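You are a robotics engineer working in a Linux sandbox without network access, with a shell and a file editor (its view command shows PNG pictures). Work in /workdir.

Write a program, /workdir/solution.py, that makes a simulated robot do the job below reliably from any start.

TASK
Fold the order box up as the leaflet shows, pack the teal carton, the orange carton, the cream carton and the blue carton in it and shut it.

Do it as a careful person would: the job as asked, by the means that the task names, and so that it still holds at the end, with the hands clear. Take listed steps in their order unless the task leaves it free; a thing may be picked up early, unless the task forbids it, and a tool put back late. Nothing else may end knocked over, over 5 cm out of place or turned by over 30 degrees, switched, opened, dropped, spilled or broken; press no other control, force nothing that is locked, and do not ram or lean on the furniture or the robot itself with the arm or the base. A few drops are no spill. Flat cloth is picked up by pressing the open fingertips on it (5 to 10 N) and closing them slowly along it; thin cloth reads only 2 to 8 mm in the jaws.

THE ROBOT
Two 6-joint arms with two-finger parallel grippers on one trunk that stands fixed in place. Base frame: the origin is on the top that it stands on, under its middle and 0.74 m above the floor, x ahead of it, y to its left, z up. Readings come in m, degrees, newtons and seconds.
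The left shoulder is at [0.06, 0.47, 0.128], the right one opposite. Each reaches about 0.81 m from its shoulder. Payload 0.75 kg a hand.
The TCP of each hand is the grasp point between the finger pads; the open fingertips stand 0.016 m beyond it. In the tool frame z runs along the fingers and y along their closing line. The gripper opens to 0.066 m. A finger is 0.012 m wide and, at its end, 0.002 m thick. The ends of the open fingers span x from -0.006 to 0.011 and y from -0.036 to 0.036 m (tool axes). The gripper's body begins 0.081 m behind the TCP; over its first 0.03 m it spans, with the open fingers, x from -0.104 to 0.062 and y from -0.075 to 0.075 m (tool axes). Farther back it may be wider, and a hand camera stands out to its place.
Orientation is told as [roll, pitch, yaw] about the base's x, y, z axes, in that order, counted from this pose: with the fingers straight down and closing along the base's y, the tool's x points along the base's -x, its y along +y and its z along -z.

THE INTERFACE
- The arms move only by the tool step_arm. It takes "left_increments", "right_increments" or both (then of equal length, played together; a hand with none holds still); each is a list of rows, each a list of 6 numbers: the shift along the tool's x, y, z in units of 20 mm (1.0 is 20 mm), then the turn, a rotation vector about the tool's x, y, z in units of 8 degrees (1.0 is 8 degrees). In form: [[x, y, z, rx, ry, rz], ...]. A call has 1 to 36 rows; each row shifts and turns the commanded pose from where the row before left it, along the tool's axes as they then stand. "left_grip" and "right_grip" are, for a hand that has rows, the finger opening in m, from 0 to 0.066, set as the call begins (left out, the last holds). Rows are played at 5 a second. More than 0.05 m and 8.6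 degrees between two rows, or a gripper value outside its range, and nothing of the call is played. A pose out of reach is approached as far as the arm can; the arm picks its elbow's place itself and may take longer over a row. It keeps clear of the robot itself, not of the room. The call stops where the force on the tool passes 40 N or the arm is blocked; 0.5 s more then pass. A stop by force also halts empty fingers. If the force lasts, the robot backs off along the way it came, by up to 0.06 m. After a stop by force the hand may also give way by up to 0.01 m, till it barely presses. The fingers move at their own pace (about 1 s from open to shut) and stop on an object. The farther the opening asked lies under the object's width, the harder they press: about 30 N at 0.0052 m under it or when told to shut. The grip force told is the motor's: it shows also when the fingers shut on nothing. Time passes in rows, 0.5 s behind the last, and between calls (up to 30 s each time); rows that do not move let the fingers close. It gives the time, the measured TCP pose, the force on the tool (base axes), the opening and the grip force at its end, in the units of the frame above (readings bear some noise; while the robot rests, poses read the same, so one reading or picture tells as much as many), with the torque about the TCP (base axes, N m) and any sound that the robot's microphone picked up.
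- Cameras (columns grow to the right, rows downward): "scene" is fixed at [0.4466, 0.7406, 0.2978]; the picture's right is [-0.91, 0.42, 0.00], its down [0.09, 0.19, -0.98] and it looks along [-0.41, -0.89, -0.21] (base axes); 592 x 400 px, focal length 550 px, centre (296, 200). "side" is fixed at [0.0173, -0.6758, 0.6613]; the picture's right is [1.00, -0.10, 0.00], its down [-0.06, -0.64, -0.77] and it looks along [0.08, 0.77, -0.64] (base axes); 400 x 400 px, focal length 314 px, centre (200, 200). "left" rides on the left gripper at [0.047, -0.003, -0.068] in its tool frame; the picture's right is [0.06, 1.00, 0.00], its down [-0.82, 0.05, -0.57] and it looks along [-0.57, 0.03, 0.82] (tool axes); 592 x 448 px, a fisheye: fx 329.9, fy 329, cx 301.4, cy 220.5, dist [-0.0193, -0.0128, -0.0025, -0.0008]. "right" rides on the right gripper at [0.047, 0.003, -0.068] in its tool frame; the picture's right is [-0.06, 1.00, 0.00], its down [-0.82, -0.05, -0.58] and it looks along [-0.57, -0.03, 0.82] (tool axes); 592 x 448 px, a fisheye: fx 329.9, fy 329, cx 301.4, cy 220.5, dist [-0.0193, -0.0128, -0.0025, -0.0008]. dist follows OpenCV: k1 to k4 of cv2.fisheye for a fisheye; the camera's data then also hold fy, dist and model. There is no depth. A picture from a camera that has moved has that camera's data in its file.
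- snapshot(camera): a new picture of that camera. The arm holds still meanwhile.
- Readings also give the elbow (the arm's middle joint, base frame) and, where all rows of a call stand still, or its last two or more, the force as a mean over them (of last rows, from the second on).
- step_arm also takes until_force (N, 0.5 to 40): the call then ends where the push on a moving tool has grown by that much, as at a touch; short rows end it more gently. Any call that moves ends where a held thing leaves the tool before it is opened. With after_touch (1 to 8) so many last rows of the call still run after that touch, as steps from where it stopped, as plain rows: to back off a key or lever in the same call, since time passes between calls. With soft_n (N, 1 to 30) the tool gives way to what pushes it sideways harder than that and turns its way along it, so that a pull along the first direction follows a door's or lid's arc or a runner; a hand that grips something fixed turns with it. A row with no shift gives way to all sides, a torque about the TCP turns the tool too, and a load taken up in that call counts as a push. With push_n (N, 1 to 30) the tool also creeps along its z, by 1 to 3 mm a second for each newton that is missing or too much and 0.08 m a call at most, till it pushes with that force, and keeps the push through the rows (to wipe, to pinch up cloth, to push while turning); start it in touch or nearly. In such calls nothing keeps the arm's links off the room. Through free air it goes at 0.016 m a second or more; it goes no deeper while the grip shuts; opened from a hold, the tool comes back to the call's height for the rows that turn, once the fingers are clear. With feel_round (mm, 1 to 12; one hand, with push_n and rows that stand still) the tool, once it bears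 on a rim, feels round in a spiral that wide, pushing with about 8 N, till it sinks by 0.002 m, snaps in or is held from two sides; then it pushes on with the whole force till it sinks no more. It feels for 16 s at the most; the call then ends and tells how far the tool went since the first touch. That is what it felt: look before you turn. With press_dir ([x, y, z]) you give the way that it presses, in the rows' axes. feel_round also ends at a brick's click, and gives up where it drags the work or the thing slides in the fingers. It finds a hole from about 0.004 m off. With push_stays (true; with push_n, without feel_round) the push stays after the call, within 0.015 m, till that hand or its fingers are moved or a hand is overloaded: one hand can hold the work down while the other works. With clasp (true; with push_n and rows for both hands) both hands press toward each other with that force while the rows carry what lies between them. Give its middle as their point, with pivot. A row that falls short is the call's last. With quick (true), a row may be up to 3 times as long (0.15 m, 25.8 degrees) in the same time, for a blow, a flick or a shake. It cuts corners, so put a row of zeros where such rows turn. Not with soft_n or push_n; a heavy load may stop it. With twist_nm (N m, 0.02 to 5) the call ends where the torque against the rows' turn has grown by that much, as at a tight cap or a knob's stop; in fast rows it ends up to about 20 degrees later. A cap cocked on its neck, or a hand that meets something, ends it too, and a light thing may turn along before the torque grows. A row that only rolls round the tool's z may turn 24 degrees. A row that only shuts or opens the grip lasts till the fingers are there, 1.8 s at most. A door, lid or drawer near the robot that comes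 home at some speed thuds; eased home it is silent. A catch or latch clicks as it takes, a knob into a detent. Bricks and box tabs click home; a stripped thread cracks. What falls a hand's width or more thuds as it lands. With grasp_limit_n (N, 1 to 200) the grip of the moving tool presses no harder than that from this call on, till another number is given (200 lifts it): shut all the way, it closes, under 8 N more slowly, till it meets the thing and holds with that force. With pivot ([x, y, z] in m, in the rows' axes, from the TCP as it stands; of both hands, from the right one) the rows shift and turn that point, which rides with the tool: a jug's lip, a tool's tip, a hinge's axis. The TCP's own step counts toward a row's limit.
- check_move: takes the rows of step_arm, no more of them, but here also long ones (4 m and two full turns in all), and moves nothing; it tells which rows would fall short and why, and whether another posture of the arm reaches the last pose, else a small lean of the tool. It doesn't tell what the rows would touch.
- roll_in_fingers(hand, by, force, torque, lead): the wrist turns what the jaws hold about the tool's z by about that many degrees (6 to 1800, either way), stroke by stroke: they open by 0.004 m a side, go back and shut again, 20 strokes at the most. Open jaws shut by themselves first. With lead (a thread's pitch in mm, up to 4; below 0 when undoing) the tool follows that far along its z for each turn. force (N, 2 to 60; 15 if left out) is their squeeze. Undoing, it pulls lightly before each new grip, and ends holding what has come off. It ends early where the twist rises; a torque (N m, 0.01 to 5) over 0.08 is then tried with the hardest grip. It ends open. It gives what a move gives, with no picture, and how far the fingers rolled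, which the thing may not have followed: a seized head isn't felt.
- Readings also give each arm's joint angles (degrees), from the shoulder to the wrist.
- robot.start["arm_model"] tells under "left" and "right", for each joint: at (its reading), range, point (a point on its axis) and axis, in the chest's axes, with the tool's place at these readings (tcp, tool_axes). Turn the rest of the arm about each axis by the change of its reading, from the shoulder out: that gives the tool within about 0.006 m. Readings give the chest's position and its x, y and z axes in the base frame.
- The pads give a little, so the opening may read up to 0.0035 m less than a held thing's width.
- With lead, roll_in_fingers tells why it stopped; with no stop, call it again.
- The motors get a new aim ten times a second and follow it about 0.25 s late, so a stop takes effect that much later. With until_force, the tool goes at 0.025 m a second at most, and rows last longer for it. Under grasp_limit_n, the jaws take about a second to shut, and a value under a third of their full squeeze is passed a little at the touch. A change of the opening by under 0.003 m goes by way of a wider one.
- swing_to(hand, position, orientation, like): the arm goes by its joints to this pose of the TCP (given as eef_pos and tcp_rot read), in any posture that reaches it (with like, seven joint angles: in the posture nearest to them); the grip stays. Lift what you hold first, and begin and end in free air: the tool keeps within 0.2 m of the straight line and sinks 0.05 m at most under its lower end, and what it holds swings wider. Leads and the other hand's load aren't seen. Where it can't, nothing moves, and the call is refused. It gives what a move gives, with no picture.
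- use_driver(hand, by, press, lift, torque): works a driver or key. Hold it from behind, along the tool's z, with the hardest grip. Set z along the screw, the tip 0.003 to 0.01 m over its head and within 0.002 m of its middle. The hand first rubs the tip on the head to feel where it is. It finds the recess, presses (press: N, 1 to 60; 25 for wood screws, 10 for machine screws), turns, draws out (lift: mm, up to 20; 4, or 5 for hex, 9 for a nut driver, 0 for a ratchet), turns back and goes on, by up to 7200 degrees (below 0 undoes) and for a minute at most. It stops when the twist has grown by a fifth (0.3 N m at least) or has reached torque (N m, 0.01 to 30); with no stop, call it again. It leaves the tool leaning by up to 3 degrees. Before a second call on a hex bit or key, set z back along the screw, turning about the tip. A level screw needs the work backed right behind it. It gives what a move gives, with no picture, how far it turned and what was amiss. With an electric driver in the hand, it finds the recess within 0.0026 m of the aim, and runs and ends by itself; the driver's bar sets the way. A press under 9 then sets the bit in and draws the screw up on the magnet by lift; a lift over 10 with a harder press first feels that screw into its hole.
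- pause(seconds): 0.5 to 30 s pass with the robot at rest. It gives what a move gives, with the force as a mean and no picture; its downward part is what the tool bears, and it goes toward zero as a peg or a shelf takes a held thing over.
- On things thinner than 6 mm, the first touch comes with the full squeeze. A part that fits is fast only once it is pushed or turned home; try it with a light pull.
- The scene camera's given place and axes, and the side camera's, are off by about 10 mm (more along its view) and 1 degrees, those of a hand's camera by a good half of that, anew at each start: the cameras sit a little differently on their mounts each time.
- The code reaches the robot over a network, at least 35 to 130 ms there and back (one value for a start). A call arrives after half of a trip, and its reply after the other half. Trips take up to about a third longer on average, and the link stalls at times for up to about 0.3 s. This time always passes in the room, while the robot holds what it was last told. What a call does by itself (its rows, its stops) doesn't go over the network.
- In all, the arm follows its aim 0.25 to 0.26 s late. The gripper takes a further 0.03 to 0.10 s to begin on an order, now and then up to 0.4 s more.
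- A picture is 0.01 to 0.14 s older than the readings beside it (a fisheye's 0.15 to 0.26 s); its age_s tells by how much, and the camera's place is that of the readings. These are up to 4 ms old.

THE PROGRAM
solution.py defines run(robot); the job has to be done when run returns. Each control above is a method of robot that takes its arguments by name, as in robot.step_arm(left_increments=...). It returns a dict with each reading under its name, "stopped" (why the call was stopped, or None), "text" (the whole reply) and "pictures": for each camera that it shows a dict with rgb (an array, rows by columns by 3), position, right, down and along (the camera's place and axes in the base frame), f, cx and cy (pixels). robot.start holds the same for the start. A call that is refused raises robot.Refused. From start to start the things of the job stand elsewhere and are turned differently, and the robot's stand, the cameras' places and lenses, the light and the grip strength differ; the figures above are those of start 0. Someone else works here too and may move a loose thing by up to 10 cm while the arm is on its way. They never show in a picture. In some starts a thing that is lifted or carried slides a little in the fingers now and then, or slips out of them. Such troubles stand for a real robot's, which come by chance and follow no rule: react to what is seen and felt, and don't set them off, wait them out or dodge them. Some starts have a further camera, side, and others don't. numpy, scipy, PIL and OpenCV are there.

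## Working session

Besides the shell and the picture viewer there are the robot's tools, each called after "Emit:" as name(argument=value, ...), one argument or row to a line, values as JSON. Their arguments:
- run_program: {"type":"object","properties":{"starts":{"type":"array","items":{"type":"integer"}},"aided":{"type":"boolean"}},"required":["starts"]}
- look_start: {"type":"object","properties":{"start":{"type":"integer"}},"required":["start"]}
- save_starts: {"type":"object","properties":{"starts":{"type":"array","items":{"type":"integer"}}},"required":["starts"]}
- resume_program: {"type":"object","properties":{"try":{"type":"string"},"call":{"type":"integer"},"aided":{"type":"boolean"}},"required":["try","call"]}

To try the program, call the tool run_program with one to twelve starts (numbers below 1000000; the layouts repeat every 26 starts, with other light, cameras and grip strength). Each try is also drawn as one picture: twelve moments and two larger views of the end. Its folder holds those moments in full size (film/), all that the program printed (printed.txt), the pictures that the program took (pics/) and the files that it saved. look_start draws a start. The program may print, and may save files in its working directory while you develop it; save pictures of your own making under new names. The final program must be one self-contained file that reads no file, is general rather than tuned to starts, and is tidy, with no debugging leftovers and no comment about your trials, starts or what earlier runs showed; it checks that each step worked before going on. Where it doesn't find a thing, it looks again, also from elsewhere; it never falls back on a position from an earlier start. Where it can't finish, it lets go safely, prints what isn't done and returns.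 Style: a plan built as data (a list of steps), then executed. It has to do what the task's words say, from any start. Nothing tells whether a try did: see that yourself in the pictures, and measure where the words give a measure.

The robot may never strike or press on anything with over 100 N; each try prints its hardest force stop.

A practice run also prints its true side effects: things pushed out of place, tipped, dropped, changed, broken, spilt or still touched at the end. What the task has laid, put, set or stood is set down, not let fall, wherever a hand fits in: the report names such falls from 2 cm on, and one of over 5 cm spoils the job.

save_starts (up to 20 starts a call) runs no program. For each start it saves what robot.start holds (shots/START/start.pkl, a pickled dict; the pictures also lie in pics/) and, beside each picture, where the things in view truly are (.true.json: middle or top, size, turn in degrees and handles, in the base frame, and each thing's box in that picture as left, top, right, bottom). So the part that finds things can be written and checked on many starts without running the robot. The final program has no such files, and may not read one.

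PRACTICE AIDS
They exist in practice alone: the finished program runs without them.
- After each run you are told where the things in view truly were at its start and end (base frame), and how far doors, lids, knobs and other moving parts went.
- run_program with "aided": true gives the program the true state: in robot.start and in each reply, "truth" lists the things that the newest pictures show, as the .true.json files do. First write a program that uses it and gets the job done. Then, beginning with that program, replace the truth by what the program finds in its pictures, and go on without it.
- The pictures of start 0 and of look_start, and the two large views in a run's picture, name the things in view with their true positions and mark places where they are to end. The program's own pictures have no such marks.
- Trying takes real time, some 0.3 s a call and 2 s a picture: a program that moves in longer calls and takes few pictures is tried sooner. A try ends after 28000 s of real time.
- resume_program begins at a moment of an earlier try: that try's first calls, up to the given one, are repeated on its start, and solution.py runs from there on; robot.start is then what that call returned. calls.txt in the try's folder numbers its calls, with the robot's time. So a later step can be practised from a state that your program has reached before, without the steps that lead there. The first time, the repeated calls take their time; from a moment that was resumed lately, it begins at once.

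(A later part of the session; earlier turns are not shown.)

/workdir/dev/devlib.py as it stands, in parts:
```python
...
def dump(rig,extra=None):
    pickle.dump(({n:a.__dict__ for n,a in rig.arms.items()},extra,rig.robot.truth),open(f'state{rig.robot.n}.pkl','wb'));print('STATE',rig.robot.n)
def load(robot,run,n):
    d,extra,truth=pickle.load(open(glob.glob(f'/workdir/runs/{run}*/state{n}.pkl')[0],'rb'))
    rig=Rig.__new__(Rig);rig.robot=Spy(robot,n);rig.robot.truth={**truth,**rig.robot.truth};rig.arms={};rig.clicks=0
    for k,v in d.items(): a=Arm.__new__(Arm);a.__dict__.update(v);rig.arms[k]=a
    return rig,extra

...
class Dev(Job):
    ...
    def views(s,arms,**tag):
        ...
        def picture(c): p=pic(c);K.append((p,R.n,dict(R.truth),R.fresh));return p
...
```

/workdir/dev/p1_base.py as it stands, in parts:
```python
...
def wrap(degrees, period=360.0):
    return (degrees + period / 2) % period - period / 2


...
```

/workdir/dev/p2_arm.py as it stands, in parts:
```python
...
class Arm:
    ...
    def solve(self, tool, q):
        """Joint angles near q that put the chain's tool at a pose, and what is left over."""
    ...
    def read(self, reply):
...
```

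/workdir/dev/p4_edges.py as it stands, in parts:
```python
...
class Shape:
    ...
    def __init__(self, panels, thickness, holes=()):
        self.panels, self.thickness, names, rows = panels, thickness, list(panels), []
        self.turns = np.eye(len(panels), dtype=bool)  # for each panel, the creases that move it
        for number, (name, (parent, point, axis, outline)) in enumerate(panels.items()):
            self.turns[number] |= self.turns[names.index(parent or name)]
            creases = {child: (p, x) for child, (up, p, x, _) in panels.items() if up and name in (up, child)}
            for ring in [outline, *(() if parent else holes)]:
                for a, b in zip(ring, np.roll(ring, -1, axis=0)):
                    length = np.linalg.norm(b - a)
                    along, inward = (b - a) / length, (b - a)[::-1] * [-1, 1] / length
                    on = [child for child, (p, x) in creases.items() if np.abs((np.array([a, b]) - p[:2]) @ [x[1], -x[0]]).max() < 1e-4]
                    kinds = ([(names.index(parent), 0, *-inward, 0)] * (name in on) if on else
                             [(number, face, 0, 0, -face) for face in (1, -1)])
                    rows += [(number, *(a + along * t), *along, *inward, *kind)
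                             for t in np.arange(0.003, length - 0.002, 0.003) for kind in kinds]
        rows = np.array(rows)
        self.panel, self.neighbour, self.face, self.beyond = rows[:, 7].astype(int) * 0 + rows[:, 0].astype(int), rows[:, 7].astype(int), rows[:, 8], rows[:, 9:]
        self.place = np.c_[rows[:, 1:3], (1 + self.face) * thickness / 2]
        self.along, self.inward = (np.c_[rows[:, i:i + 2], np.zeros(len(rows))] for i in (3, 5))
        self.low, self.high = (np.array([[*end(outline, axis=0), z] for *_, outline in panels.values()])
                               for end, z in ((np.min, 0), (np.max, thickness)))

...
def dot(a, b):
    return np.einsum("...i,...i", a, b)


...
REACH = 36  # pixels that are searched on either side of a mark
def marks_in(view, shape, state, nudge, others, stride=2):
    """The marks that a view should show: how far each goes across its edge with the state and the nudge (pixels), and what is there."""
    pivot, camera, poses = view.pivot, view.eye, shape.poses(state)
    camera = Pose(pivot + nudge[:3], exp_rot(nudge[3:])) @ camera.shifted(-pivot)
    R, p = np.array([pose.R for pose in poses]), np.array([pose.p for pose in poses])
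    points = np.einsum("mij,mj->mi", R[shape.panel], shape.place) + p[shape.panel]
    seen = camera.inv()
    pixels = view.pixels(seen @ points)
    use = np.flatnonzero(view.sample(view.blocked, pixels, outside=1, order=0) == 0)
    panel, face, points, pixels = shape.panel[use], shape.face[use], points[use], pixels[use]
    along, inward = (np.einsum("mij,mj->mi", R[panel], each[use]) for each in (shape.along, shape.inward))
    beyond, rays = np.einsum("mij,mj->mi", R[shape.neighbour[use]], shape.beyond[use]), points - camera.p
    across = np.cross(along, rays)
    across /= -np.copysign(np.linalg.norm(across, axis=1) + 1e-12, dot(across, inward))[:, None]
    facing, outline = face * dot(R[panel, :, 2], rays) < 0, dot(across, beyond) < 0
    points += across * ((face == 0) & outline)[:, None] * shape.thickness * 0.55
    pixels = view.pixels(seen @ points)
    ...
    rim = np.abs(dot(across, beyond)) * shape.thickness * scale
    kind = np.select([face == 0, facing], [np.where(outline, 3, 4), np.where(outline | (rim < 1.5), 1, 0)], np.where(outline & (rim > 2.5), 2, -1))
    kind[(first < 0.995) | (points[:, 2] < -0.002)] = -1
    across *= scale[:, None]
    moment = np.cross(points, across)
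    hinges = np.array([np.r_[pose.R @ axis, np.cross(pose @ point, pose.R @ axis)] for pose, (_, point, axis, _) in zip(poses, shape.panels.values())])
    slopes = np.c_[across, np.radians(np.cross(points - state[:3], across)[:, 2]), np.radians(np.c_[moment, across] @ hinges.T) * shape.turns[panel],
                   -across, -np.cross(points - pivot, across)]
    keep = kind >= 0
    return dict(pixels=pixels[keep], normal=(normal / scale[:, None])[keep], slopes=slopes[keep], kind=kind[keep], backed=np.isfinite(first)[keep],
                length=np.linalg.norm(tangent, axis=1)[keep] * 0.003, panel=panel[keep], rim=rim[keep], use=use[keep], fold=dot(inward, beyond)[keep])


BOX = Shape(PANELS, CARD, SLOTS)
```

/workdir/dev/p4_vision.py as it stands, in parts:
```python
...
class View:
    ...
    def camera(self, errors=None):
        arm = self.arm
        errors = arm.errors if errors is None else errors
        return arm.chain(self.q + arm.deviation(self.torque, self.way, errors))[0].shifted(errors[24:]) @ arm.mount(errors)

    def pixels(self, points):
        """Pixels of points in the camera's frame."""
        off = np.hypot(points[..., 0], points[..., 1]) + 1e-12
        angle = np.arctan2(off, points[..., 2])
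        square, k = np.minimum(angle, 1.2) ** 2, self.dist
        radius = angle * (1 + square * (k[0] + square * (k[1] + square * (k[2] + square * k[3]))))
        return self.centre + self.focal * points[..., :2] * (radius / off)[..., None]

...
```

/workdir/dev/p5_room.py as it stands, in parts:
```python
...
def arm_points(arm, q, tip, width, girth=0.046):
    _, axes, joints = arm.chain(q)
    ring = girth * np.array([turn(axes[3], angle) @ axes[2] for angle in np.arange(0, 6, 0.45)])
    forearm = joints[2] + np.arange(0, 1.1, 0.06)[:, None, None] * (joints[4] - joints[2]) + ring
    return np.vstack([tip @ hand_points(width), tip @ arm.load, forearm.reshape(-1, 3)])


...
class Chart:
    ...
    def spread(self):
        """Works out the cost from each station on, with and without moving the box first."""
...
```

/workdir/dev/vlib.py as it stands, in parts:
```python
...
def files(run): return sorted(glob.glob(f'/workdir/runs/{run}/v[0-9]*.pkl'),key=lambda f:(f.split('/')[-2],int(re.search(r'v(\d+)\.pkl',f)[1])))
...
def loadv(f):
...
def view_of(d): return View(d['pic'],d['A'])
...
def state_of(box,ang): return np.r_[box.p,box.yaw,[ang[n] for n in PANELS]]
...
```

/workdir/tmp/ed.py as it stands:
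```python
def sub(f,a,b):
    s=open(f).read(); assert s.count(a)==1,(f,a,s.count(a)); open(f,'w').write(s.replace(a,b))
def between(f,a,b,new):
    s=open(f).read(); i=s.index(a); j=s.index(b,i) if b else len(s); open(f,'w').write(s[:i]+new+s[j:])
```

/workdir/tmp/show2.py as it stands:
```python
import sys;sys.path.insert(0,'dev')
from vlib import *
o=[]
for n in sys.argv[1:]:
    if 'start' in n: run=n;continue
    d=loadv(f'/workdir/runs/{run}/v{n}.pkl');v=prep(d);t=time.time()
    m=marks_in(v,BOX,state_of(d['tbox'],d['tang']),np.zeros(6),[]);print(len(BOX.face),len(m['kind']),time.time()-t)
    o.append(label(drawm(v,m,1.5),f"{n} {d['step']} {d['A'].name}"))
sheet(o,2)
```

View /workdir/tmp/a.png

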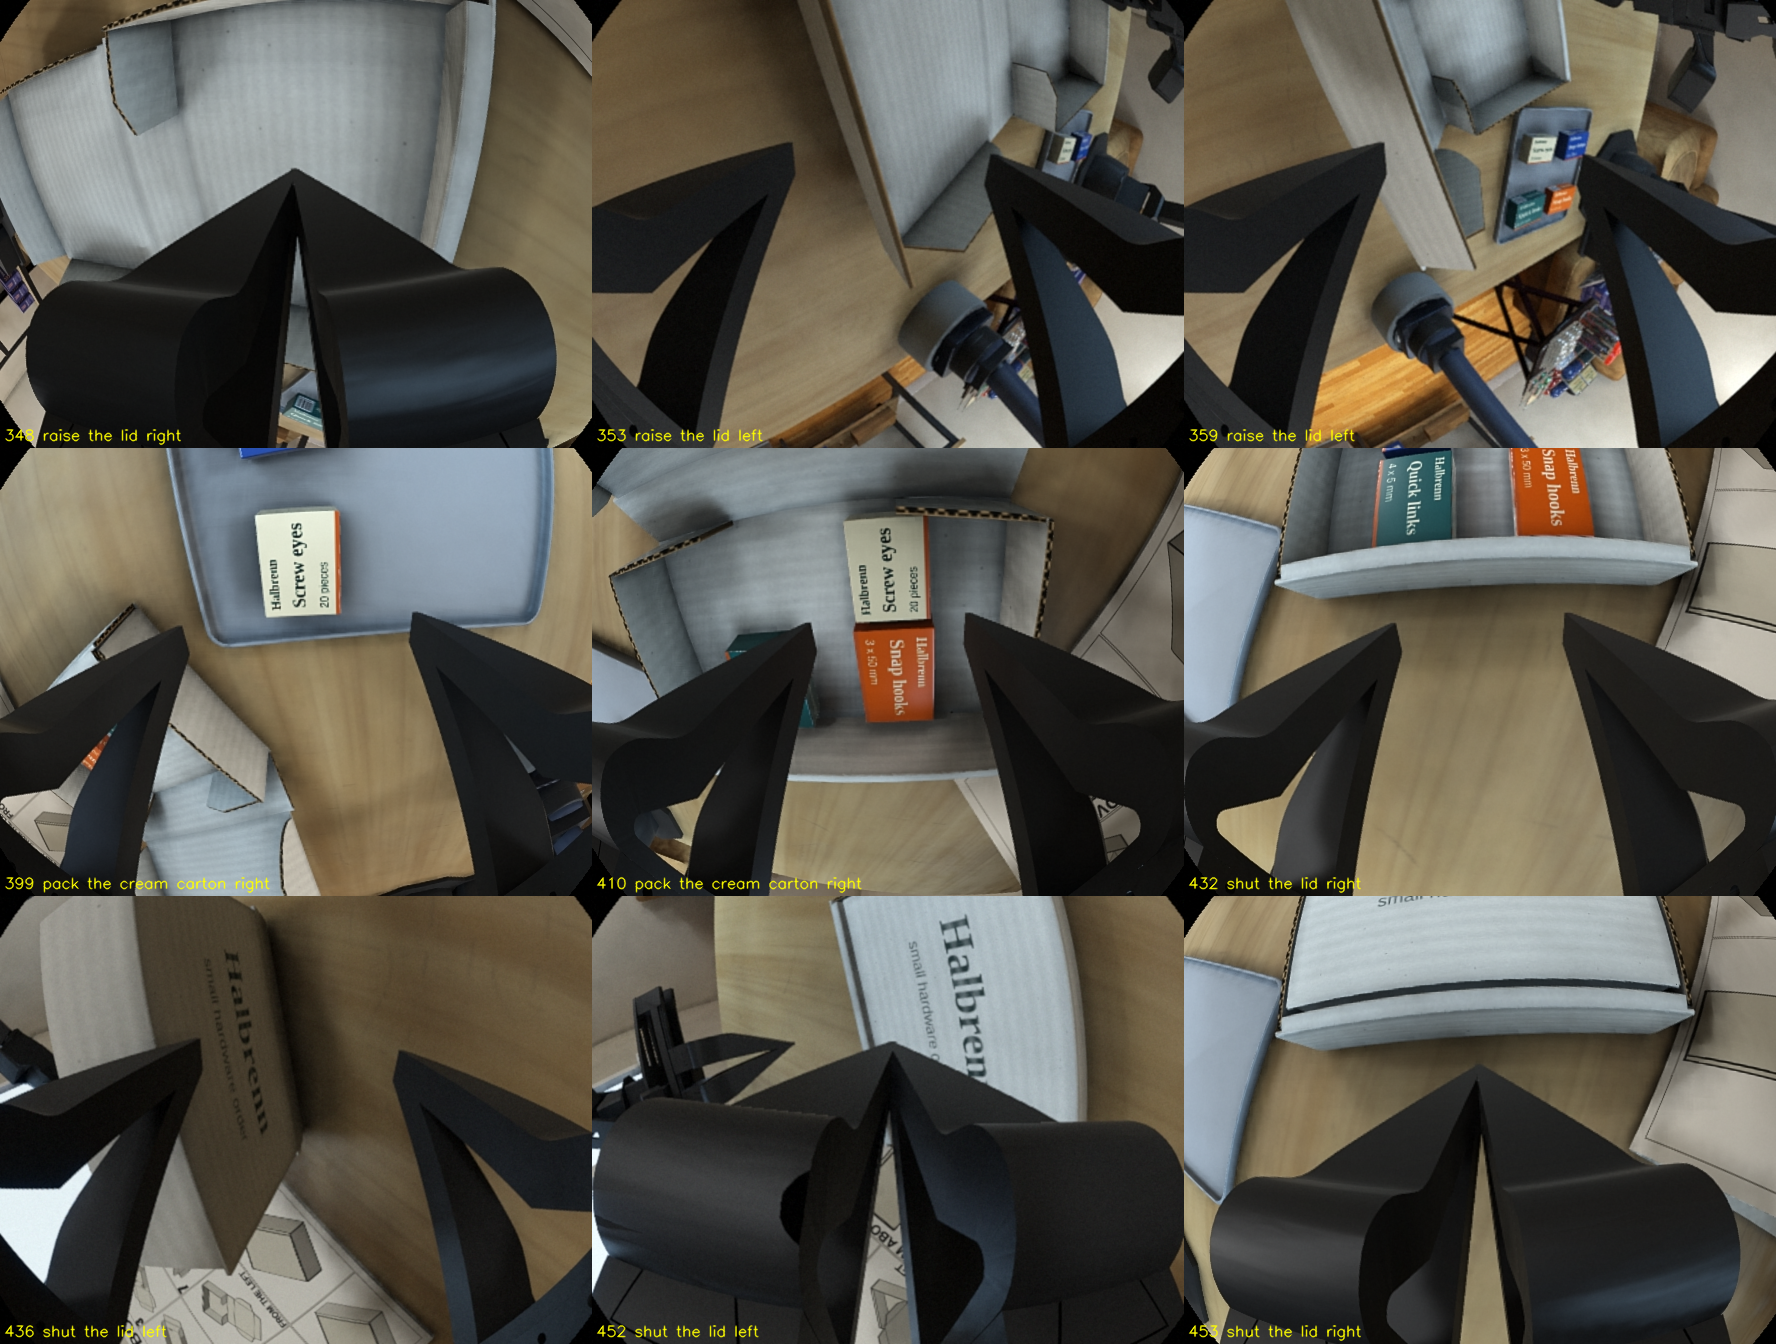

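```bash
cd /workdir; sed -i 's/kinds = (\[(names.index(parent), 0/kinds = ([(names.index(parent or name), 0/' dev/p4_edges.py; python3 tmp/show2.py 057_start0 76 246 272 057_start2 348 353 453
```

```text
1840 630 0.004440784454345703
1840 483 0.0020918846130371094
1840 303 0.0020935535430908203
1840 516 0.0021867752075195312
1840 493 0.002015829086303711
1840 374 0.002292633056640625
```

View /workdir/tmp/a.png

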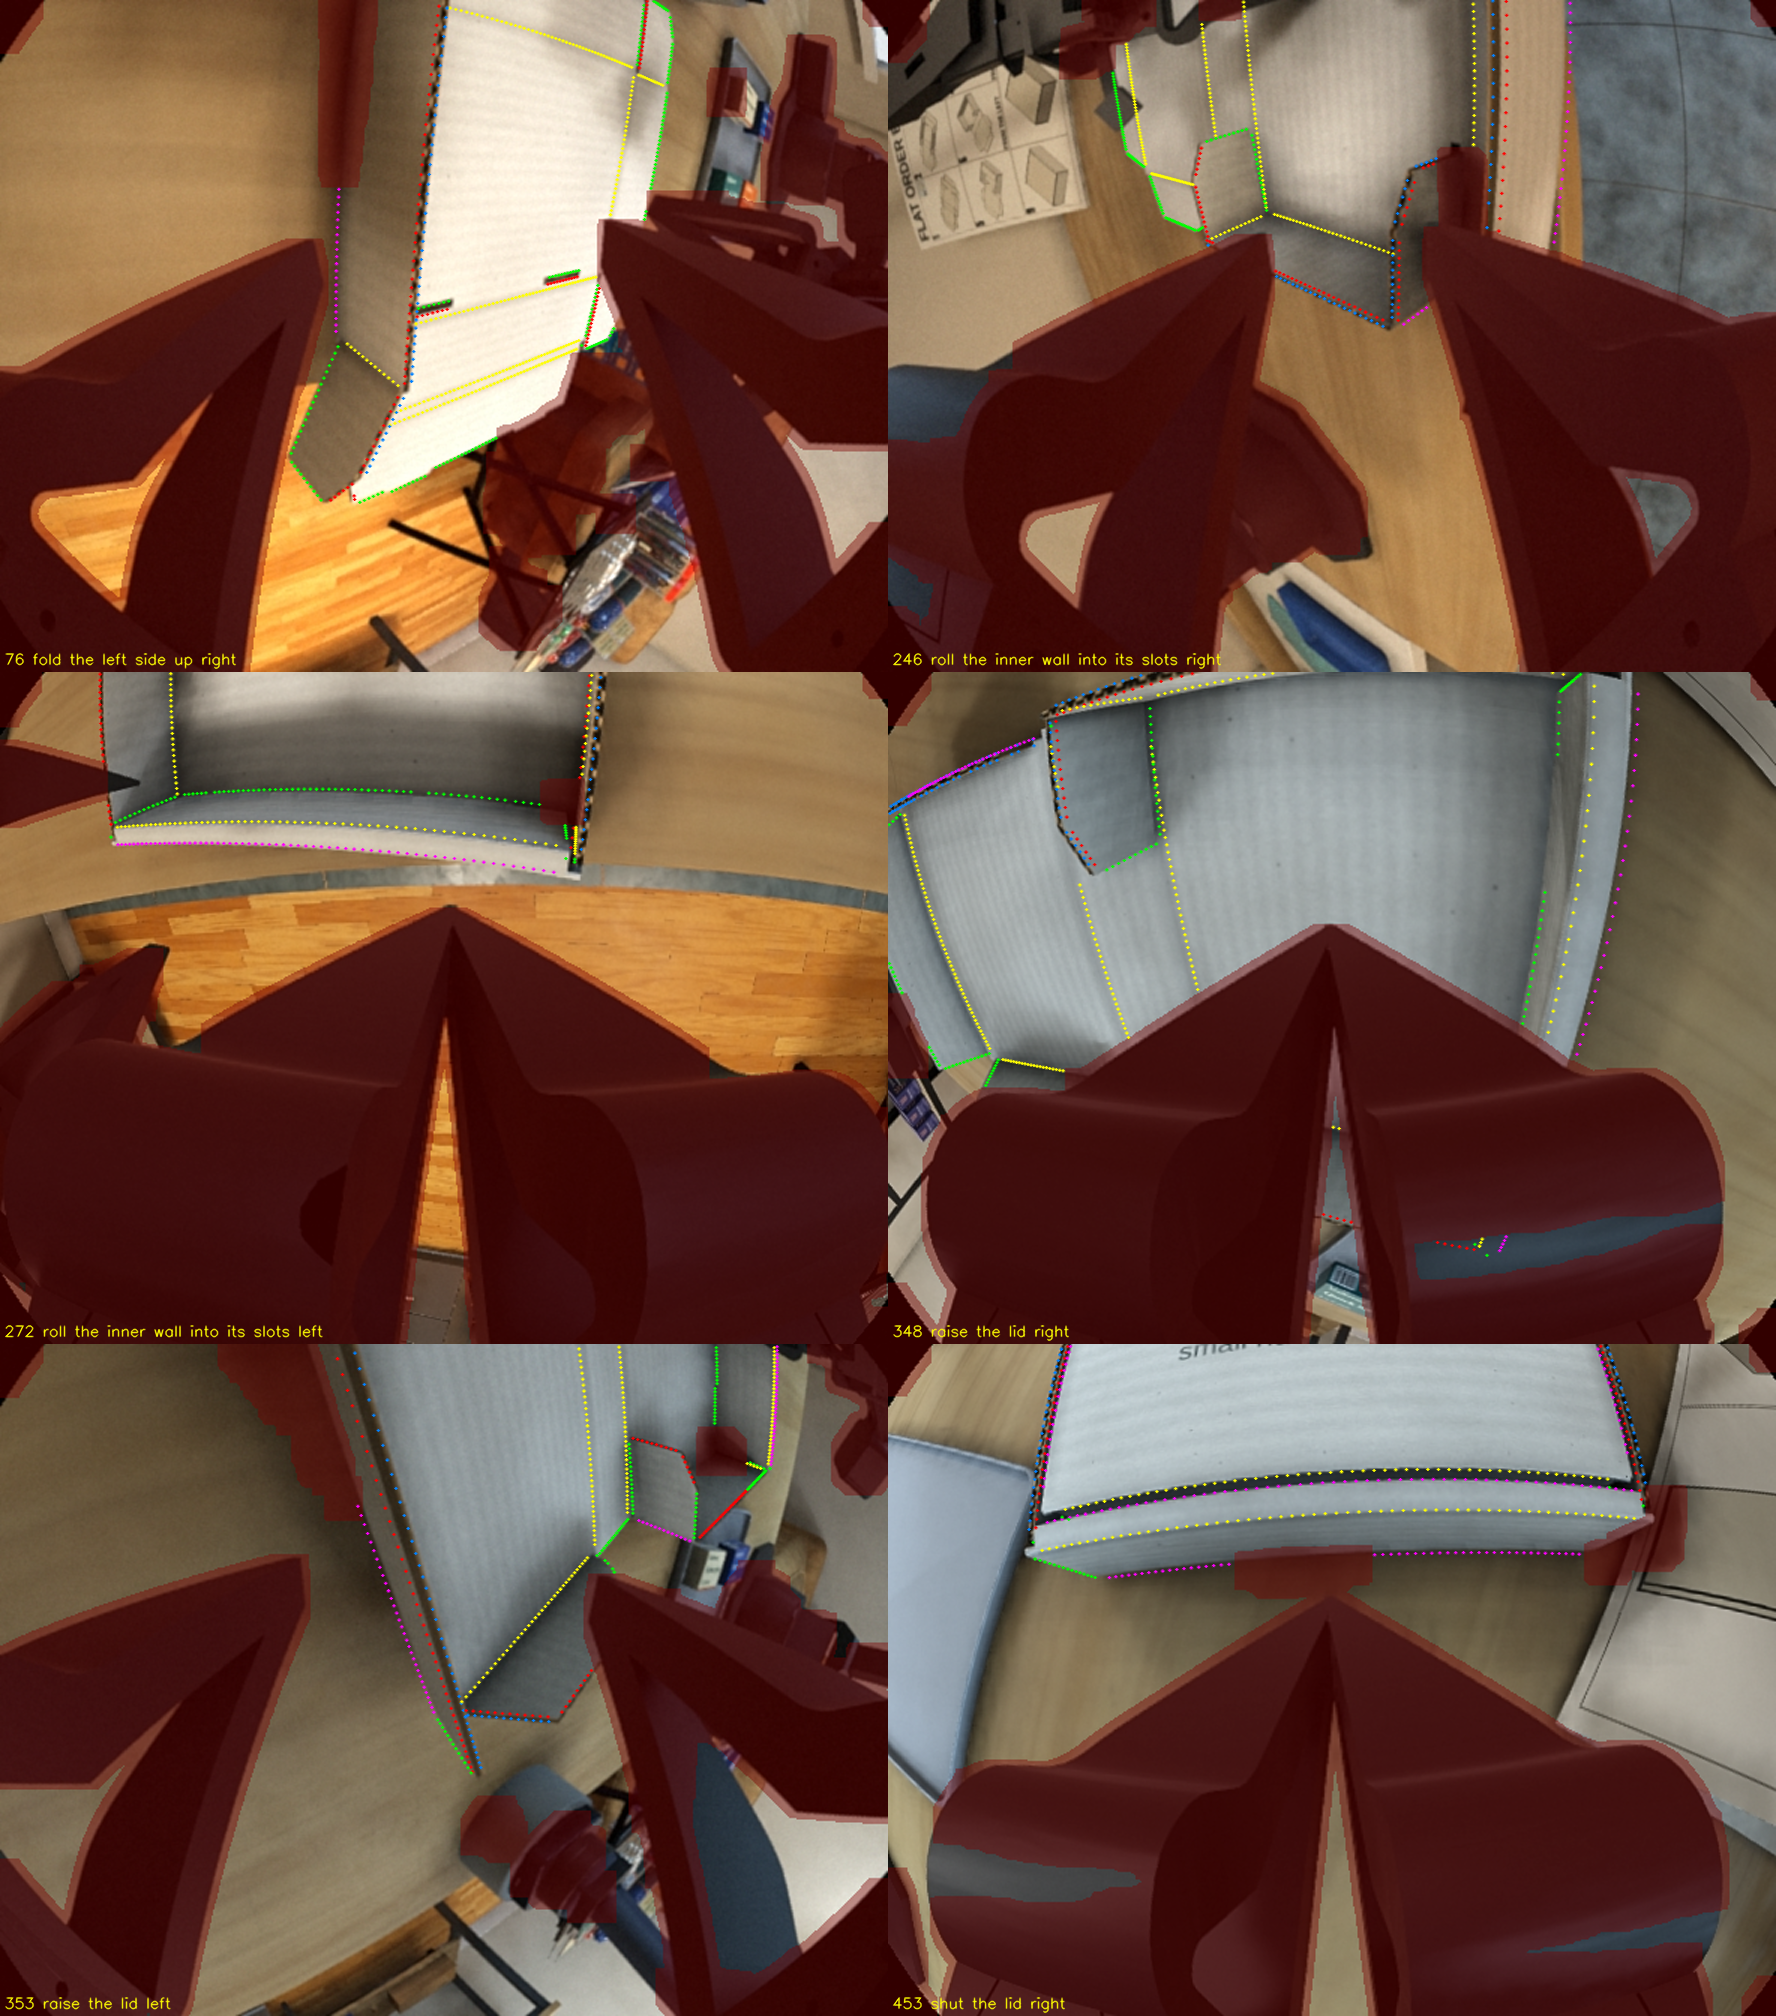

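```bash
cd /workdir; cat >> dev/p4_edges.py <<'E'


def hidden_by(view, arms):
    """Where the arms, what they hold and the lens's rim are in a picture."""
    mask, seen = np.ones(view.rgb.shape[:2], np.uint8), view.eye.inv()
    cv2.circle(mask, view.centre.astype(int).tolist(), 322, 0, -1)
    for arm in arms:
        points = seen @ arm_points(arm, arm.q, arm.tip, arm.width)
        parts = np.split(points, np.cumsum([len(FINGER), len(FINGER), len(BODY), len(arm.load)]))
        for i, side in enumerate((1, -1)):
            parts[i] = np.vstack([parts[i], seen @ arm.tip @ [[x, side * (arm.width / 2 + y), 0] for x in (-0.005, 0.005) for y in (0, 0.002)]])
        for part in parts[:2] + parts[3:4] if arm is view.arm else parts:
            part = part[part[:, 2] > 0.3 * np.linalg.norm(part, axis=1)]
            if len(part):
                cv2.fillConvexPoly(mask, cv2.convexHull(view.pixels(part).astype(np.int32)), 1)
    return cv2.dilate(mask, np.ones((7, 7), np.uint8))


from scipy.ndimage import maximum_filter1d
OFFSETS = np.arange(-REACH, REACH + 1, dtype=np.float32)
NUDGE = np.r_[0.001, 0.001, 0.0012, np.radians([0.3] * 3)]
# For each kind of mark, with the room or with card behind it: what a step down or up in light counts, and what the mark costs.
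WORTH = np.array([[[1, 0, .4], [1, 0, .4]], [[1, .3, .4], [.5, .5, .2]], [[.1, .6, .25], [0, 1, .4]], [[.8, .4, .35], [.5, .5, .2]], [[.4, .4, .12], [.4, .4, .12]]], np.float32)
SOFT, GAIN = 0.1, 0.9


def profiles(view, marks):
    places = (marks["pixels"][:, None] + marks["normal"][:, None] * np.arange(-REACH - 1, REACH + 2)[:, None]).astype(np.float32)
    light = cv2.remap(view.light, places, None, cv2.INTER_LINEAR, borderValue=[np.nan] * 3)
    return np.nan_to_num(light[:, :-2] - light[:, 2:])


def peaks(steps):
    steps = np.maximum(steps, 0)
    top = maximum_filter1d(steps, 7, axis=1)
    return steps * steps / (top * top + SOFT ** 2)


def card_evidence(steps, marks):
    worth = WORTH[marks["kind"], marks["backed"].astype(int)] * ((marks["kind"] != 4) | (marks["fold"] > -0.85))[:, None]
    return worth[:, :1] * peaks(steps[..., 2]) + worth[:, 1:2] * peaks(-steps[..., 2]), worth[:, 2]


class Fit:
    """The search for the state of a shape that best explains the edges in some views."""

    def __init__(self, shape, views, state, spread, others=()):
        self.shape, self.views, self.others, self.size = shape, views, list(others), len(state)
        self.mean, self.spread = np.r_[state, np.zeros(6 * len(views))], np.r_[spread, np.tile(NUDGE, len(views))]
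        self.random = np.random.default_rng(0)

    def linearise(self, z):
        x, rows = self.mean + z * self.spread, []
        for i, view in enumerate(self.views):
            columns = self.size + 6 * i + np.arange(6)
            marks = marks_in(view, self.shape, x[:self.size], x[columns], self.others)
            if not len(marks["kind"]):
                continue
            slopes = np.zeros((len(marks["kind"]), len(x)))
            slopes[:, np.r_[:self.size, columns]] = marks["slopes"]
            evidence, cost = card_evidence(profiles(view, marks), marks)
            weight = GAIN * np.minimum(marks["length"], 10) / 8
            rows.append([each[cost > 0] for each in (slopes * self.spread, evidence * weight[:, None], cost * weight, weight)])
        return [np.concatenate(part).astype(np.float32) for part in zip(*rows)] if rows else [np.zeros((0, len(x)), np.float32), np.zeros((0, len(OFFSETS)), np.float32), np.zeros(0), np.zeros(0)]

    def climb(self, z, count, blurs):
        """Lets a swarm of states round z settle on the edges; returns the best."""
        slopes, evidence, cost, weight = self.linearise(z)
        scatter = self.random.standard_normal((count, len(z))) * (self.random.random((count, len(z))) < 0.5)
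        scatter *= np.minimum(1.3, 12 / (np.sqrt((slopes ** 2).sum(axis=0) / ((slopes != 0).sum(axis=0) + 1e-9)) + 1e-9))
        scatter[0] = 0
        swarm, marks = scatter.astype(np.float32), np.arange(len(slopes))
        for blur in blurs:
            bell = np.exp(-0.5 * ((OFFSETS[:, None] - OFFSETS) / blur) ** 2)
            mass, moment = evidence @ bell, evidence @ (bell * OFFSETS[:, None])
            pull = mass / (mass + weight[:, None] * np.float32(0.4 * blur ** 0.5) + 1e-9) * weight[:, None] / np.float32(blur ** 2)
            pull[:, [0, -1]] = 0
            aim = pull * moment / (mass + 1e-6)
            for _ in range(2):
                at = np.clip(np.rint(swarm @ slopes.T), -REACH, REACH).astype(int) + REACH
                doubt = 4 / (3 + (z + swarm) ** 2)
                normal = (slopes.T * pull[marks, at][:, None]) @ slopes + doubt[:, None] * np.eye(len(z))
                swarm = np.linalg.solve(normal, (aim[marks, at] @ slopes - doubt * z)[..., None])[..., 0].astype(np.float32)
        at = np.clip(np.rint(swarm @ slopes.T), -REACH, REACH).astype(int) + REACH
        near = np.maximum(evidence, 0.8 * maximum_filter1d(evidence, 3, axis=1))
        support = near[marks, at].sum(axis=1)
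        score = support - cost.sum() - 2 * np.log1p((z + swarm) ** 2 / 3).sum(axis=1)
        best = score.argmax()
        return dict(score=score[best], z=z + swarm[best], share=support[best] / (cost.sum() + 1e-9), amount=cost.sum(), normal=normal[best])

    def settle(self, z, count=1):
        return self.climb(self.climb(z, count, (9, 5, 3, 1.7))["z"], 1, (3, 1.5))

    def search(self, rounds, starts=()):
        best = self.settle(np.zeros(len(self.mean)), 16)
        for z in starts:
            best = max(best, self.settle(np.r_[z, np.zeros(len(self.mean) - len(z))]), key=lambda each: each["score"])
        for _ in range(rounds):
            best = max(best, self.settle(best["z"], 16), key=lambda each: each["score"])
        best = self.climb(best["z"], 1, (1.5, 1.2))
        best["state"] = (self.mean + best["z"] * self.spread)[:self.size]
        best["doubt"] = (np.sqrt(np.diag(np.linalg.inv(best["normal"]))) * self.spread)[:self.size]
        return best
E
sed -i 's/view.sample(view.blocked, pixels, outside=1, order=0) == 0)$/view.sample(view.hidden, pixels, outside=1, order=0) == 0)/' dev/p4_edges.py
cat >> dev/vlib.py <<'E'
def prep(d):
    v=view_of(d);v.eye=v.camera();v.pivot=d['A'].tip.p;v.hidden=hidden_by(v,[d['A'],d['O']])
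    v.light=np.log(cv2.GaussianBlur(v.rgb,None,.7)+12);v.light[v.hidden>0]=np.nan;v.blocked0=v.blocked;v.blocked=v.hidden;return v
def looks(run):
    G=collections.OrderedDict()
    for f in files(run):
        d=loadv(f)
        if 'loose' in d: G.setdefault((f.split('/')[-2],d['group']),[]).append(d)
    return list(G.values())
def spread_of(d,loose=()):
    return np.r_[.004,.004,1e-5,1.5,[(6 if d['angles'].get('floor') else .2) if n=='floor' else 15 if n in loose else 2 for n in PANELS]]
E
cat > tmp/e1.py <<'E'
import sys;sys.path.insert(0,'dev')
from vlib import *
# refine from the truth: statistics of the marks
S=[];E=[]
for run in sys.argv[1:]:
  for g in looks(run):
    for d in g:
        if 'order box' not in d['fresh'] or 'carton' in d: continue
        v=prep(d);x=state_of(d['tbox'],d['tang']);t=time.time()
        F=Fit(BOX,[v],x,spread_of(d)*.5);b=F.climb(F.climb(np.zeros(len(F.mean)),1,(4,2.5,1.5))['z'],1,(1.5,1.2));X=F.mean+b['z']*F.spread
        E.append([*((X-F.mean)[[0,1,3]]*[1e3,1e3,1]),*X[-6:-3]*1e3,*np.degrees(X[-3:]),b['share'],b['amount'],time.time()-t])
        m=marks_in(v,BOX,X[:-6],X[-6:],[])
        if len(m['kind']): m['steps']=profiles(v,m).astype(np.float16);m.pop('slopes');m['f']=d['f'];m['step']=d['step'];S.append(m)
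pickle.dump(S,open('tmp/stats.pkl','wb'));E=np.array(E)
print(len(E));print(np.percentile(E,[1,5,25,50,75,95,99],axis=0))
E
OMP_NUM_THREADS=1 python3 tmp/e1.py '057_*' 056_start3 054_start13 056_start18;  python3 tmp/show2.py 057_start0 76 425 057_start2 348 410 >/dev/null
```

```text
739
[[-2.12 -2.52 -0.72 -0.36 -0.43 -1.9  -0.35 -0.23 -0.18  0.48  2.79  0.  ]
 [-1.21 -1.43 -0.55 -0.24 -0.31 -1.1  -0.18 -0.14 -0.09  1.42 15.25  0.01]
 [-0.52 -0.46 -0.23 -0.06 -0.15 -0.41 -0.07 -0.05 -0.03  1.7  28.47  0.01]
 [-0.12  0.08 -0.03  0.03 -0.02 -0.03 -0.01 -0.    0.01  1.86 37.88  0.01]
 [ 0.23  0.61  0.17  0.13  0.11  0.36  0.05  0.04  0.04  2.05 51.13  0.01]
 [ 1.01  1.39  0.47  0.28  0.31  1.17  0.23  0.14  0.1   2.33 71.88  0.01]
 [ 1.68  2.2   0.78  0.41  0.44  2.11  0.44  0.22  0.12  2.39 87.47  0.01]]
```

```bash
cd /workdir; cat > tmp/s1.py <<'E'
import sys;sys.path.insert(0,'dev')
from vlib import *
S=pickle.load(open('tmp/stats.pkl','rb'))
A={k:np.concatenate([m[k] for m in S]) for k in('kind','backed','steps','length','rim','fold','panel','use')}
st=A['steps'].astype(np.float32);w=np.minimum(A['length'],10)/8
P=peaks(st[...,2]);N=peaks(-st[...,2]);tint=st[...,2]-st[...,0];TP=peaks(2*tint);TN=peaks(-2*tint)
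def near(X): return np.maximum(X,.8*maximum_filter1d(X,3,axis=1))
def row(name,s):
    if s.sum()<50: return
    o=f'{name:28s} n{w[s].sum():7.0f}'
    for X in(P,N,TP,TN):
        Y=near(X[s]);o+='  %.2f/%.2f'%(np.average(Y[:,REACH],weights=w[s]),np.average(np.r_[Y[:,:REACH-6].T,Y[:,REACH+7:].T].mean(axis=0),weights=w[s]))
    U=(P+N)[s];o+='  prof '+' '.join('%2.0f'%(100*x) for x in np.average(U[:,REACH-4:REACH+5],axis=0,weights=w[s]))
    print(o)
print(' '*38,'down      up        tint+     tint-')
for k in range(4):
    for b in(0,1): row(f'kind {k} backed {b}',(A['kind']==k)&(A['backed']==b))
for lo,hi in((-1.1,-.99),(-.99,-.85),(-.85,-.4),(-.4,1.1)): row(f'crease {lo}',(A['kind']==4)&(A['fold']>lo)&(A['fold']<=hi))
for i,n in enumerate(PANELS):
    if n.startswith('left'): continue
    for k in range(5):
        for b in(0,1):
            s=(A['kind']==k)&(A['panel']==i)&(A['backed']==b)&((k!=4)|(A['fold']>-.85))
            if w[s].sum()>700: row(f'{n} k{k} b{b}',s)
E
python3 tmp/s1.py
```

```text
                                       down      up        tint+     tint-
kind 0 backed 0              n  13474  0.79/0.04  0.02/0.07  0.75/0.04  0.02/0.05  prof  8  8  9 25 68 67 34 48 41
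kind 0 backed 1              n  10754  0.72/0.04  0.03/0.07  0.66/0.03  0.02/0.05  prof 11 11  8 20 56 67 45 49 46
kind 1 backed 0              n  23066  0.83/0.04  0.03/0.05  0.79/0.04  0.02/0.04  prof  4  3 10 43 81 56 17 11 14
kind 1 backed 1              n   8688  0.40/0.06  0.21/0.07  0.18/0.04  0.29/0.04  prof 14 14 19 38 47 32 23 24 24
kind 2 backed 0              n  11280  0.13/0.05  0.54/0.06  0.21/0.05  0.34/0.04  prof 50 57 46 51 45 18 12  9  8
kind 2 backed 1              n   9857  0.10/0.05  0.59/0.07  0.02/0.04  0.70/0.04  prof 49 50 52 62 45 20  9  8  8
kind 3 backed 0              n   9026  0.76/0.05  0.05/0.08  0.76/0.06  0.04/0.05  prof 14 16 26 59 75 36  8  8 10
kind 3 backed 1              n   2370  0.66/0.04  0.06/0.10  0.34/0.04  0.13/0.06  prof 10 18 34 52 57 34 16 16 13
crease -1.1                  n  37184  0.05/0.03  0.07/0.03  0.03/0.01  0.02/0.02  prof  8  9  8  6  7  9 10  9  9
crease -0.99                 n   4376  0.19/0.04  0.09/0.05  0.11/0.02  0.07/0.03  prof 13 15 18 20 19 18 17 16 16
crease -0.85                 n   4458  0.25/0.05  0.26/0.06  0.16/0.03  0.20/0.04  prof 18 19 21 30 40 34 23 18 16
crease -0.4                  n  13906  0.25/0.06  0.37/0.06  0.15/0.04  0.32/0.03  prof 27 27 27 37 48 43 28 24 25
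floor k0 b0                  n   1391  0.91/0.03  0.00/0.05  0.75/0.01  0.00/0.03  prof 17 10  7 32 87 62 14 32 48
floor k1 b0                  n   3346  0.85/0.05  0.02/0.07  0.75/0.03  0.01/0.05  prof  6  4  7 35 81 70 23 14 23
floor k2 b0                  n    755  0.04/0.04  0.62/0.05  0.17/0.02  0.53/0.03  prof 40 86 47 20 49 53 54 37 15
front k1 b0                  n   1600  0.65/0.04  0.04/0.05  0.56/0.04  0.03/0.04  prof  5  4  6 18 48 70 47 24 17
front k3 b0                  n    816  0.85/0.05  0.00/0.07  0.81/0.03  0.01/0.03  prof  5  7 22 61 83 41  6  5 10
front k4 b0                  n    794  0.16/0.05  0.33/0.07  0.09/0.03  0.43/0.04  prof 19 19 21 30 38 29 24 28 29
top k3 b0                    n   3125  0.81/0.04  0.02/0.10  0.83/0.04  0.01/0.06  prof  7 12 29 64 75 37  9  6  7
top k4 b1                    n    942  0.49/0.09  0.01/0.08  0.09/0.08  0.11/0.05  prof  5  4  8 26 48 35  8 12 22
inner k0 b0                  n   1133  0.77/0.05  0.02/0.08  0.74/0.05  0.02/0.06  prof  5  5  8 27 65 69 45 33 28
inner k0 b1                  n   1392  0.75/0.05  0.01/0.08  0.58/0.04  0.01/0.07  prof  5  4  7 23 56 70 52 28 21
inner k1 b0                  n   3905  0.83/0.06  0.03/0.06  0.81/0.06  0.02/0.06  prof  3  4 16 53 82 50 14  8 11
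inner k1 b1                  n   1745  0.40/0.06  0.18/0.07  0.08/0.04  0.42/0.04  prof 18 18 26 40 40 28 26 24 22
inner k2 b0                  n   1082  0.04/0.07  0.58/0.06  0.13/0.07  0.32/0.05  prof 34 32 48 61 35 10  8  6  6
inner k2 b1                  n    956  0.11/0.07  0.50/0.07  0.01/0.05  0.67/0.05  prof 29 40 61 54 32 22 10  8 10
inner k3 b0                  n    935  0.80/0.04  0.02/0.07  0.71/0.06  0.08/0.05  prof  4  5 20 60 80 40  9  6  9
inner k3 b1                  n   1816  0.66/0.03  0.04/0.10  0.29/0.03  0.14/0.06  prof  8 17 34 53 55 32 14 12 11
inner k4 b0                  n   1216  0.19/0.07  0.38/0.06  0.06/0.05  0.35/0.05  prof 15 17 24 32 43 39 23 14 11
inner k4 b1                  n   2390  0.07/0.08  0.55/0.06  0.10/0.08  0.44/0.03  prof 19 21 21 40 54 36 21 16 13
back k1 b0                   n   2072  0.89/0.04  0.01/0.04  0.82/0.03  0.01/0.03  prof  3  2  8 40 87 60 16 19 22
flap k0 b0                   n   1073  0.87/0.03  0.00/0.05  0.86/0.04  0.00/0.04  prof  1  2  6 31 81 74 18 55 51
flap k1 b0                   n   3147  0.85/0.04  0.03/0.04  0.84/0.03  0.03/0.04  prof  2  2  9 47 86 50 11  7  8
flap k2 b0                   n    934  0.03/0.03  0.73/0.05  0.09/0.04  0.49/0.04  prof 69 73 26 59 62 13  8  5  6
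flap k4 b0                   n   1231  0.27/0.02  0.25/0.03  0.19/0.01  0.04/0.01  prof 26 28 23 29 42 39 27 15 12
right side k0 b0             n   2779  0.78/0.04  0.02/0.06  0.77/0.04  0.01/0.03  prof  6  6  7 23 66 71 35 49 42
right side k0 b1             n    906  0.65/0.03  0.01/0.07  0.59/0.02  0.01/0.06  prof 12 11  5 12 43 74 51 46 65
right side k1 b0             n   1022  0.89/0.02  0.02/0.04  0.86/0.02  0.00/0.03  prof  2  2  8 47 87 49 14  7  9
right side k2 b0             n   2452  0.12/0.05  0.55/0.06  0.16/0.05  0.38/0.03  prof 55 61 44 51 46 15  7  7  7
right side k2 b1             n   1005  0.19/0.04  0.47/0.07  0.03/0.03  0.64/0.04  prof 56 42 53 57 36 22 12 10  9
right side k4 b0             n   3698  0.23/0.04  0.35/0.06  0.04/0.02  0.45/0.02  prof 32 30 25 34 47 43 30 26 28
right front ear k0 b1        n    905  0.76/0.05  0.03/0.08  0.76/0.04  0.02/0.05  prof 12  8  6 23 63 65 36 56 52
right front ear k1 b1        n   1138  0.37/0.07  0.24/0.09  0.15/0.05  0.31/0.05  prof 17 15 17 33 51 36 22 23 27
right front ear k2 b1        n    939  0.12/0.06  0.58/0.09  0.03/0.06  0.64/0.05  prof 59 50 38 62 49 20 11 11 11
right back ear k0 b1         n   1668  0.76/0.03  0.04/0.06  0.69/0.02  0.04/0.03  prof  9  9  6 24 65 57 41 59 42
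right back ear k1 b1         n   2218  0.40/0.05  0.19/0.07  0.21/0.03  0.23/0.03  prof 13 12 17 36 46 30 22 25 25
right back ear k2 b1         n   1377  0.07/0.04  0.65/0.06  0.01/0.03  0.72/0.03  prof 49 60 44 59 55 19  6  6  7
right wing k1 b0             n   1795  0.85/0.04  0.01/0.04  0.82/0.03  0.00/0.03  prof  2  2 11 47 83 50 12  6  9
```

```bash
cd /workdir; cat > tmp/p.py <<'E'
import sys;sys.path.insert(0,'tmp')
from ed import *
f='dev/p4_edges.py'
s=open(f).read()
s=s[:s.index('WORTH = ')]+'''WORTH = np.array([[[1, 0, .37], [1, 0, .37]], [[1, .25, .4], [.6, .45, .17]], [[.2, .65, .17], [0, .75, .22]], [[1, .3, .35], [.8, .2, .25]], [[.5, .55, .17], [.5, .55, .17]]], np.float32)
SOFT, GAIN = 0.16, 0.9
'''+s[s.index('\n\ndef profiles'):]
s=s.replace('''    return worth[:, :1] * peaks(steps[..., 2]) + worth[:, 1:2] * peaks(-steps[..., 2]), worth[:, 2]''','''    steps = 2 * steps[..., 2] - steps[..., 0]
    return worth[:, :1] * peaks(steps) + worth[:, 1:2] * peaks(-steps), worth[:, 2]''')
s=s.replace("    keep = kind >= 0\n","    keep = (kind >= 0) & ((kind < 4) | (dot(inward, beyond) > -0.85))\n")
s=s[:s.index('    def search(')]+'''    def search(self, rounds, low, high):
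        """Tries again and again with some of the state drawn anew from between two bounds."""
        best = self.settle(np.zeros(len(self.mean)), 16)
        free = np.flatnonzero(np.greater(high, low))
        for i in range(rounds):
            z = best["z"].copy() if i % 3 else np.zeros(len(self.mean))
            drawn = (self.random.uniform(low, high) - self.mean[:self.size]) / self.spread[:self.size]
            pick = free[free > 3]
            pick = pick[self.random.random(len(pick)) < (0.5 if i % 3 else 0.8)]
            pick = np.r_[pick, free[free <= 3]] if not len(pick) or i % 4 == 0 else pick
            z[pick] = drawn[pick]
            best = max(best, self.settle(z, 4), key=lambda each: each["score"])
        best = self.climb(self.climb(best["z"], 16, (5, 3, 1.5))["z"], 1, (1.5, 1.2))
        best["state"] = (self.mean + best["z"] * self.spread)[:self.size]
        best["doubt"] = (np.sqrt(np.diag(np.linalg.inv(best["normal"]))) * self.spread)[:self.size]
        return best
'''
open(f,'w').write(s)
E
python3 tmp/p.py
cat >> dev/vlib.py <<'E'
RANGE={n:(-45,105) if 'ear' in n else (0,105) for n in PANELS}
def bounds(x,loose,by=.012,deg=4):
    lo,hi=x.copy(),x.copy();lo[:4]-=[by,by,0,deg];hi[:4]+=[by,by,0,deg]
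    for i,n in enumerate(PANELS):
        if n in loose: lo[4+i],hi[4+i]=RANGE[n]
    return lo,hi
E
cat > tmp/e2.py <<'E'
import sys;sys.path.insert(0,'dev')
from vlib import *
from multiprocessing import Pool
def one(run):
  R=[]
  for g in looks(run):
    d=g[-1]
    if 'order box' not in d['fresh'] or 'carton' in d: continue
    V=[prep(e) for e in g];x0=state_of(d['box'],d['angles']);xt=state_of(d['tbox'],d['tang']);t=time.time()
    F=Fit(BOX,V,x0,spread_of(d,d['loose']));b=F.search(6+10*min(len(d['loose']),3),*bounds(x0,d['loose']));t=time.time()-t
    T=F.climb(F.climb(np.r_[(xt-x0+np.r_[0,0,0,wrap(xt[3]-x0[3])-(xt[3]-x0[3]),np.zeros(15)])/F.spread[:19],np.zeros(6*len(V))],1,(4,2.5,1.5))['z'],1,(1.5,1.2))
    R.append(dict(f=d['f'],n=len(g),step=d['step'],loose=d['loose'],x0=x0,xt=xt,x=b['state'],doubt=b['doubt'],score=b['score'],share=b['share'],amount=b['amount'],tscore=T['score'],tshare=T['share'],t=t,stale=d['stale']))
  return R
if __name__=='__main__':
    runs=[r.split('/')[-1] for a in sys.argv[1:] for r in sorted(glob.glob('runs/'+a))]
    R=sum(Pool(2).map(one,runs),[]);pickle.dump(R,open('tmp/e2.pkl','wb'))
E
cat > tmp/r2.py <<'E'
import sys;sys.path.insert(0,'dev')
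from vlib import *
R=pickle.load(open('tmp/e2.pkl','rb'));N=list(PANELS);ab=lambda n:''.join(w[0] for w in n.split()) if ' ' in n else n
print(len(R),'looks; time',np.percentile([r['t'] for r in R],[50,90,100]),'share',np.percentile([r['share'] for r in R],[1,5,25,50]))
P=[]
for r in R:
    e=r['x']-r['xt'];e[3]=wrap(e[3]);e0=r['x0']-r['xt'];p=np.hypot(*e[:2])*1e3;P.append([p,abs(e[3])])
    bad=[f"{ab(n)}{'*' if n in r['loose'] else ''} {r['x0'][4+i]:.0f}>{r['x'][4+i]:.0f}~{r['doubt'][4+i]:.0f}/{r['xt'][4+i]:.0f}" for i,n in enumerate(N) if abs(e[4+i])>(7 if n in r['loose'] else 14) and n not in r['stale'] and n not in('floor','top','inner') and ('ear' not in n or r['xt'][4+i]>30 or abs(e[4+i])>20)]
    if abs(e[6]+e[7])>12: bad.append(f"t+i {r['x0'][6]:.0f}+{r['x0'][7]:.0f}>{r['x'][6]:.0f}+{r['x'][7]:.0f}~{r['doubt'][7]:.0f}/{r['xt'][6]:.0f}+{r['xt'][7]:.0f}")
    if p>3.5 or abs(e[3])>2 or bad or r['share']<1.1:
        print(r['f'][2:].replace('_start','_'),r['n'],r['step'][:18],f"moved{np.hypot(*e0[:2])*1e3:.0f} e{p:.1f},{e[3]:.1f} d{max(r['doubt'][:2])*1e3:.1f} sc{r['score']:.0f}/{r['tscore']:.0f} sh{r['share']:.1f}/{r['tshare']:.1f} am{r['amount']:.0f}",*bad)
print(np.percentile(P,[50,75,90,95,99],axis=0).T)
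E
time OMP_NUM_THREADS=1 python3 tmp/e2.py '057_*'; python3 tmp/r2.py
```

```text
385 looks; time [0.06 0.32 0.73] share [1.42 1.76 1.96 2.07]
7_0/v55 1 fold the left side moved0 e4.2,-0.5 d1.9 sc26/25 sh2.5/2.4 am19
7_0/v315 1 fold the flap up moved1 e3.5,-0.4 d1.6 sc40/40 sh2.4/2.4 am30
7_0/v339 1 fold the left wing moved0 e6.1,-0.5 d1.4 sc28/27 sh2.4/2.4 am22
7_0/v486 1 shut the lid moved0 e4.1,0.2 d1.0 sc69/68 sh2.4/2.3 am53
7_0/v517 2 shut the lid moved0 e3.7,-0.4 d2.1 sc6/6 sh2.2/2.3 am5
7_1/v505 2 shut the lid moved0 e0.3,-0.6 d0.8 sc141/151 sh2.5/2.4 am98 flap* 88>68~0/87
7_2/v453 2 shut the lid moved0 e0.5,-0.0 d0.8 sc139/118 sh2.6/2.4 am93 flap* 88>68~0/87
7_4/v43 1 fold the left side moved0 e9.4,0.1 d1.5 sc34/32 sh2.4/2.3 am28
7_4/v52 2 fold the left side moved4 e4.3,0.1 d1.1 sc71/70 sh2.2/2.2 am72
7_4/v80 1 fold the right sid moved0 e3.6,0.7 d1.0 sc49/49 sh2.1/2.1 am44
7_4/v119 1 turn the right fro moved0 e6.9,0.0 d1.3 sc17/13 sh2.0/1.7 am21
7_4/v161 1 turn the left back moved5 e3.8,0.3 d1.0 sc34/33 sh1.9/1.8 am39
7_4/v169 1 turn the left back moved1 e5.0,0.1 d1.1 sc21/20 sh1.7/1.6 am36
7_4/v188 1 turn the left fron moved0 e3.7,-0.1 d1.0 sc40/38 sh2.0/1.9 am43
7_4/v236 1 roll the inner wal moved0 e4.4,0.6 d1.1 sc41/40 sh2.0/2.0 am41
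7_4/v253 1 roll the inner wal moved0 e4.2,-0.1 d1.2 sc39/40 sh2.0/2.0 am43
7_4/v279 2 roll the inner wal moved14 e7.7,1.2 d0.9 sc-24/90 sh1.0/1.9 am99 t+i 90+90>53+119~1/1+42
7_4/v283 1 roll the inner wal moved0 e3.8,0.3 d1.1 sc46/48 sh2.0/2.1 am48
7_4/v337 1 crease the back wa moved9 e6.5,0.6 d1.1 sc26/24 sh1.9/1.9 am32
7_4/v345 1 crease the back wa moved1 e4.5,0.2 d1.0 sc57/60 sh1.8/2.0 am71
7_4/v348 1 crease the back wa moved0 e4.4,0.3 d1.0 sc57/53 sh1.9/1.9 am66
7_4/v405 1 fold the flap up moved0 e7.5,-0.2 d1.3 sc8/6 sh1.6/1.5 am22
7_4/v412 1 fold the flap up moved5 e7.4,0.6 d1.2 sc33/5 sh2.1/1.3 am33
7_4/v468 1 fold the right win moved1 e4.9,0.0 d1.6 sc17/16 sh2.1/2.0 am17
7_4/v487 1 raise the lid moved0 e8.0,0.3 d1.2 sc30/9 sh1.9/1.3 am38
7_4/v503 1 raise the lid moved0 e4.6,0.0 d1.3 sc48/4 sh2.1/1.2 am50
7_4/v585 1 shut the lid moved0 e2.3,-0.3 d1.3 sc-1/0 sh1.1/1.1 am25
7_4/v612 2 shut the lid moved0 e4.3,-1.0 d2.2 sc9/10 sh2.2/2.2 am9
7_6/v201 2 bend the front wal moved4 e1.7,-0.2 d0.8 sc64/64 sh2.0/1.9 am71 front* 25>3~4/31 t+i 13+47>29+61~8/2+55
7_6/v297 2 roll the inner wal moved1 e1.1,0.4 d0.7 sc87/57 sh2.3/1.9 am72 t+i 90+90>128+63~2/84+95
7_7/v215 1 roll the inner wal moved0 e3.6,0.5 d1.1 sc48/48 sh2.1/2.1 am46
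7_7/v250 2 crease the back wa moved0 e1.3,0.5 d0.7 sc32/40 sh1.5/1.9 am79 front 90>97~1/52 t+i 60+120>60+120~2/34+76
7_7/v283 1 crease the back wa moved2 e4.0,0.9 d1.1 sc24/23 sh1.8/1.8 am32
7_7/v286 1 crease the back wa moved0 e4.0,1.1 d1.0 sc43/42 sh1.9/1.8 am51
7_7/v346 1 crease the back wa moved6 e3.5,0.4 d1.1 sc33/26 sh2.0/1.8 am33
[[1.2  1.82 2.97 4.01 7.42]
 [0.27 0.47 0.67 0.8  0.97]]
real	0m37.258s
user	1m11.949s
sys	0m0.614s
```

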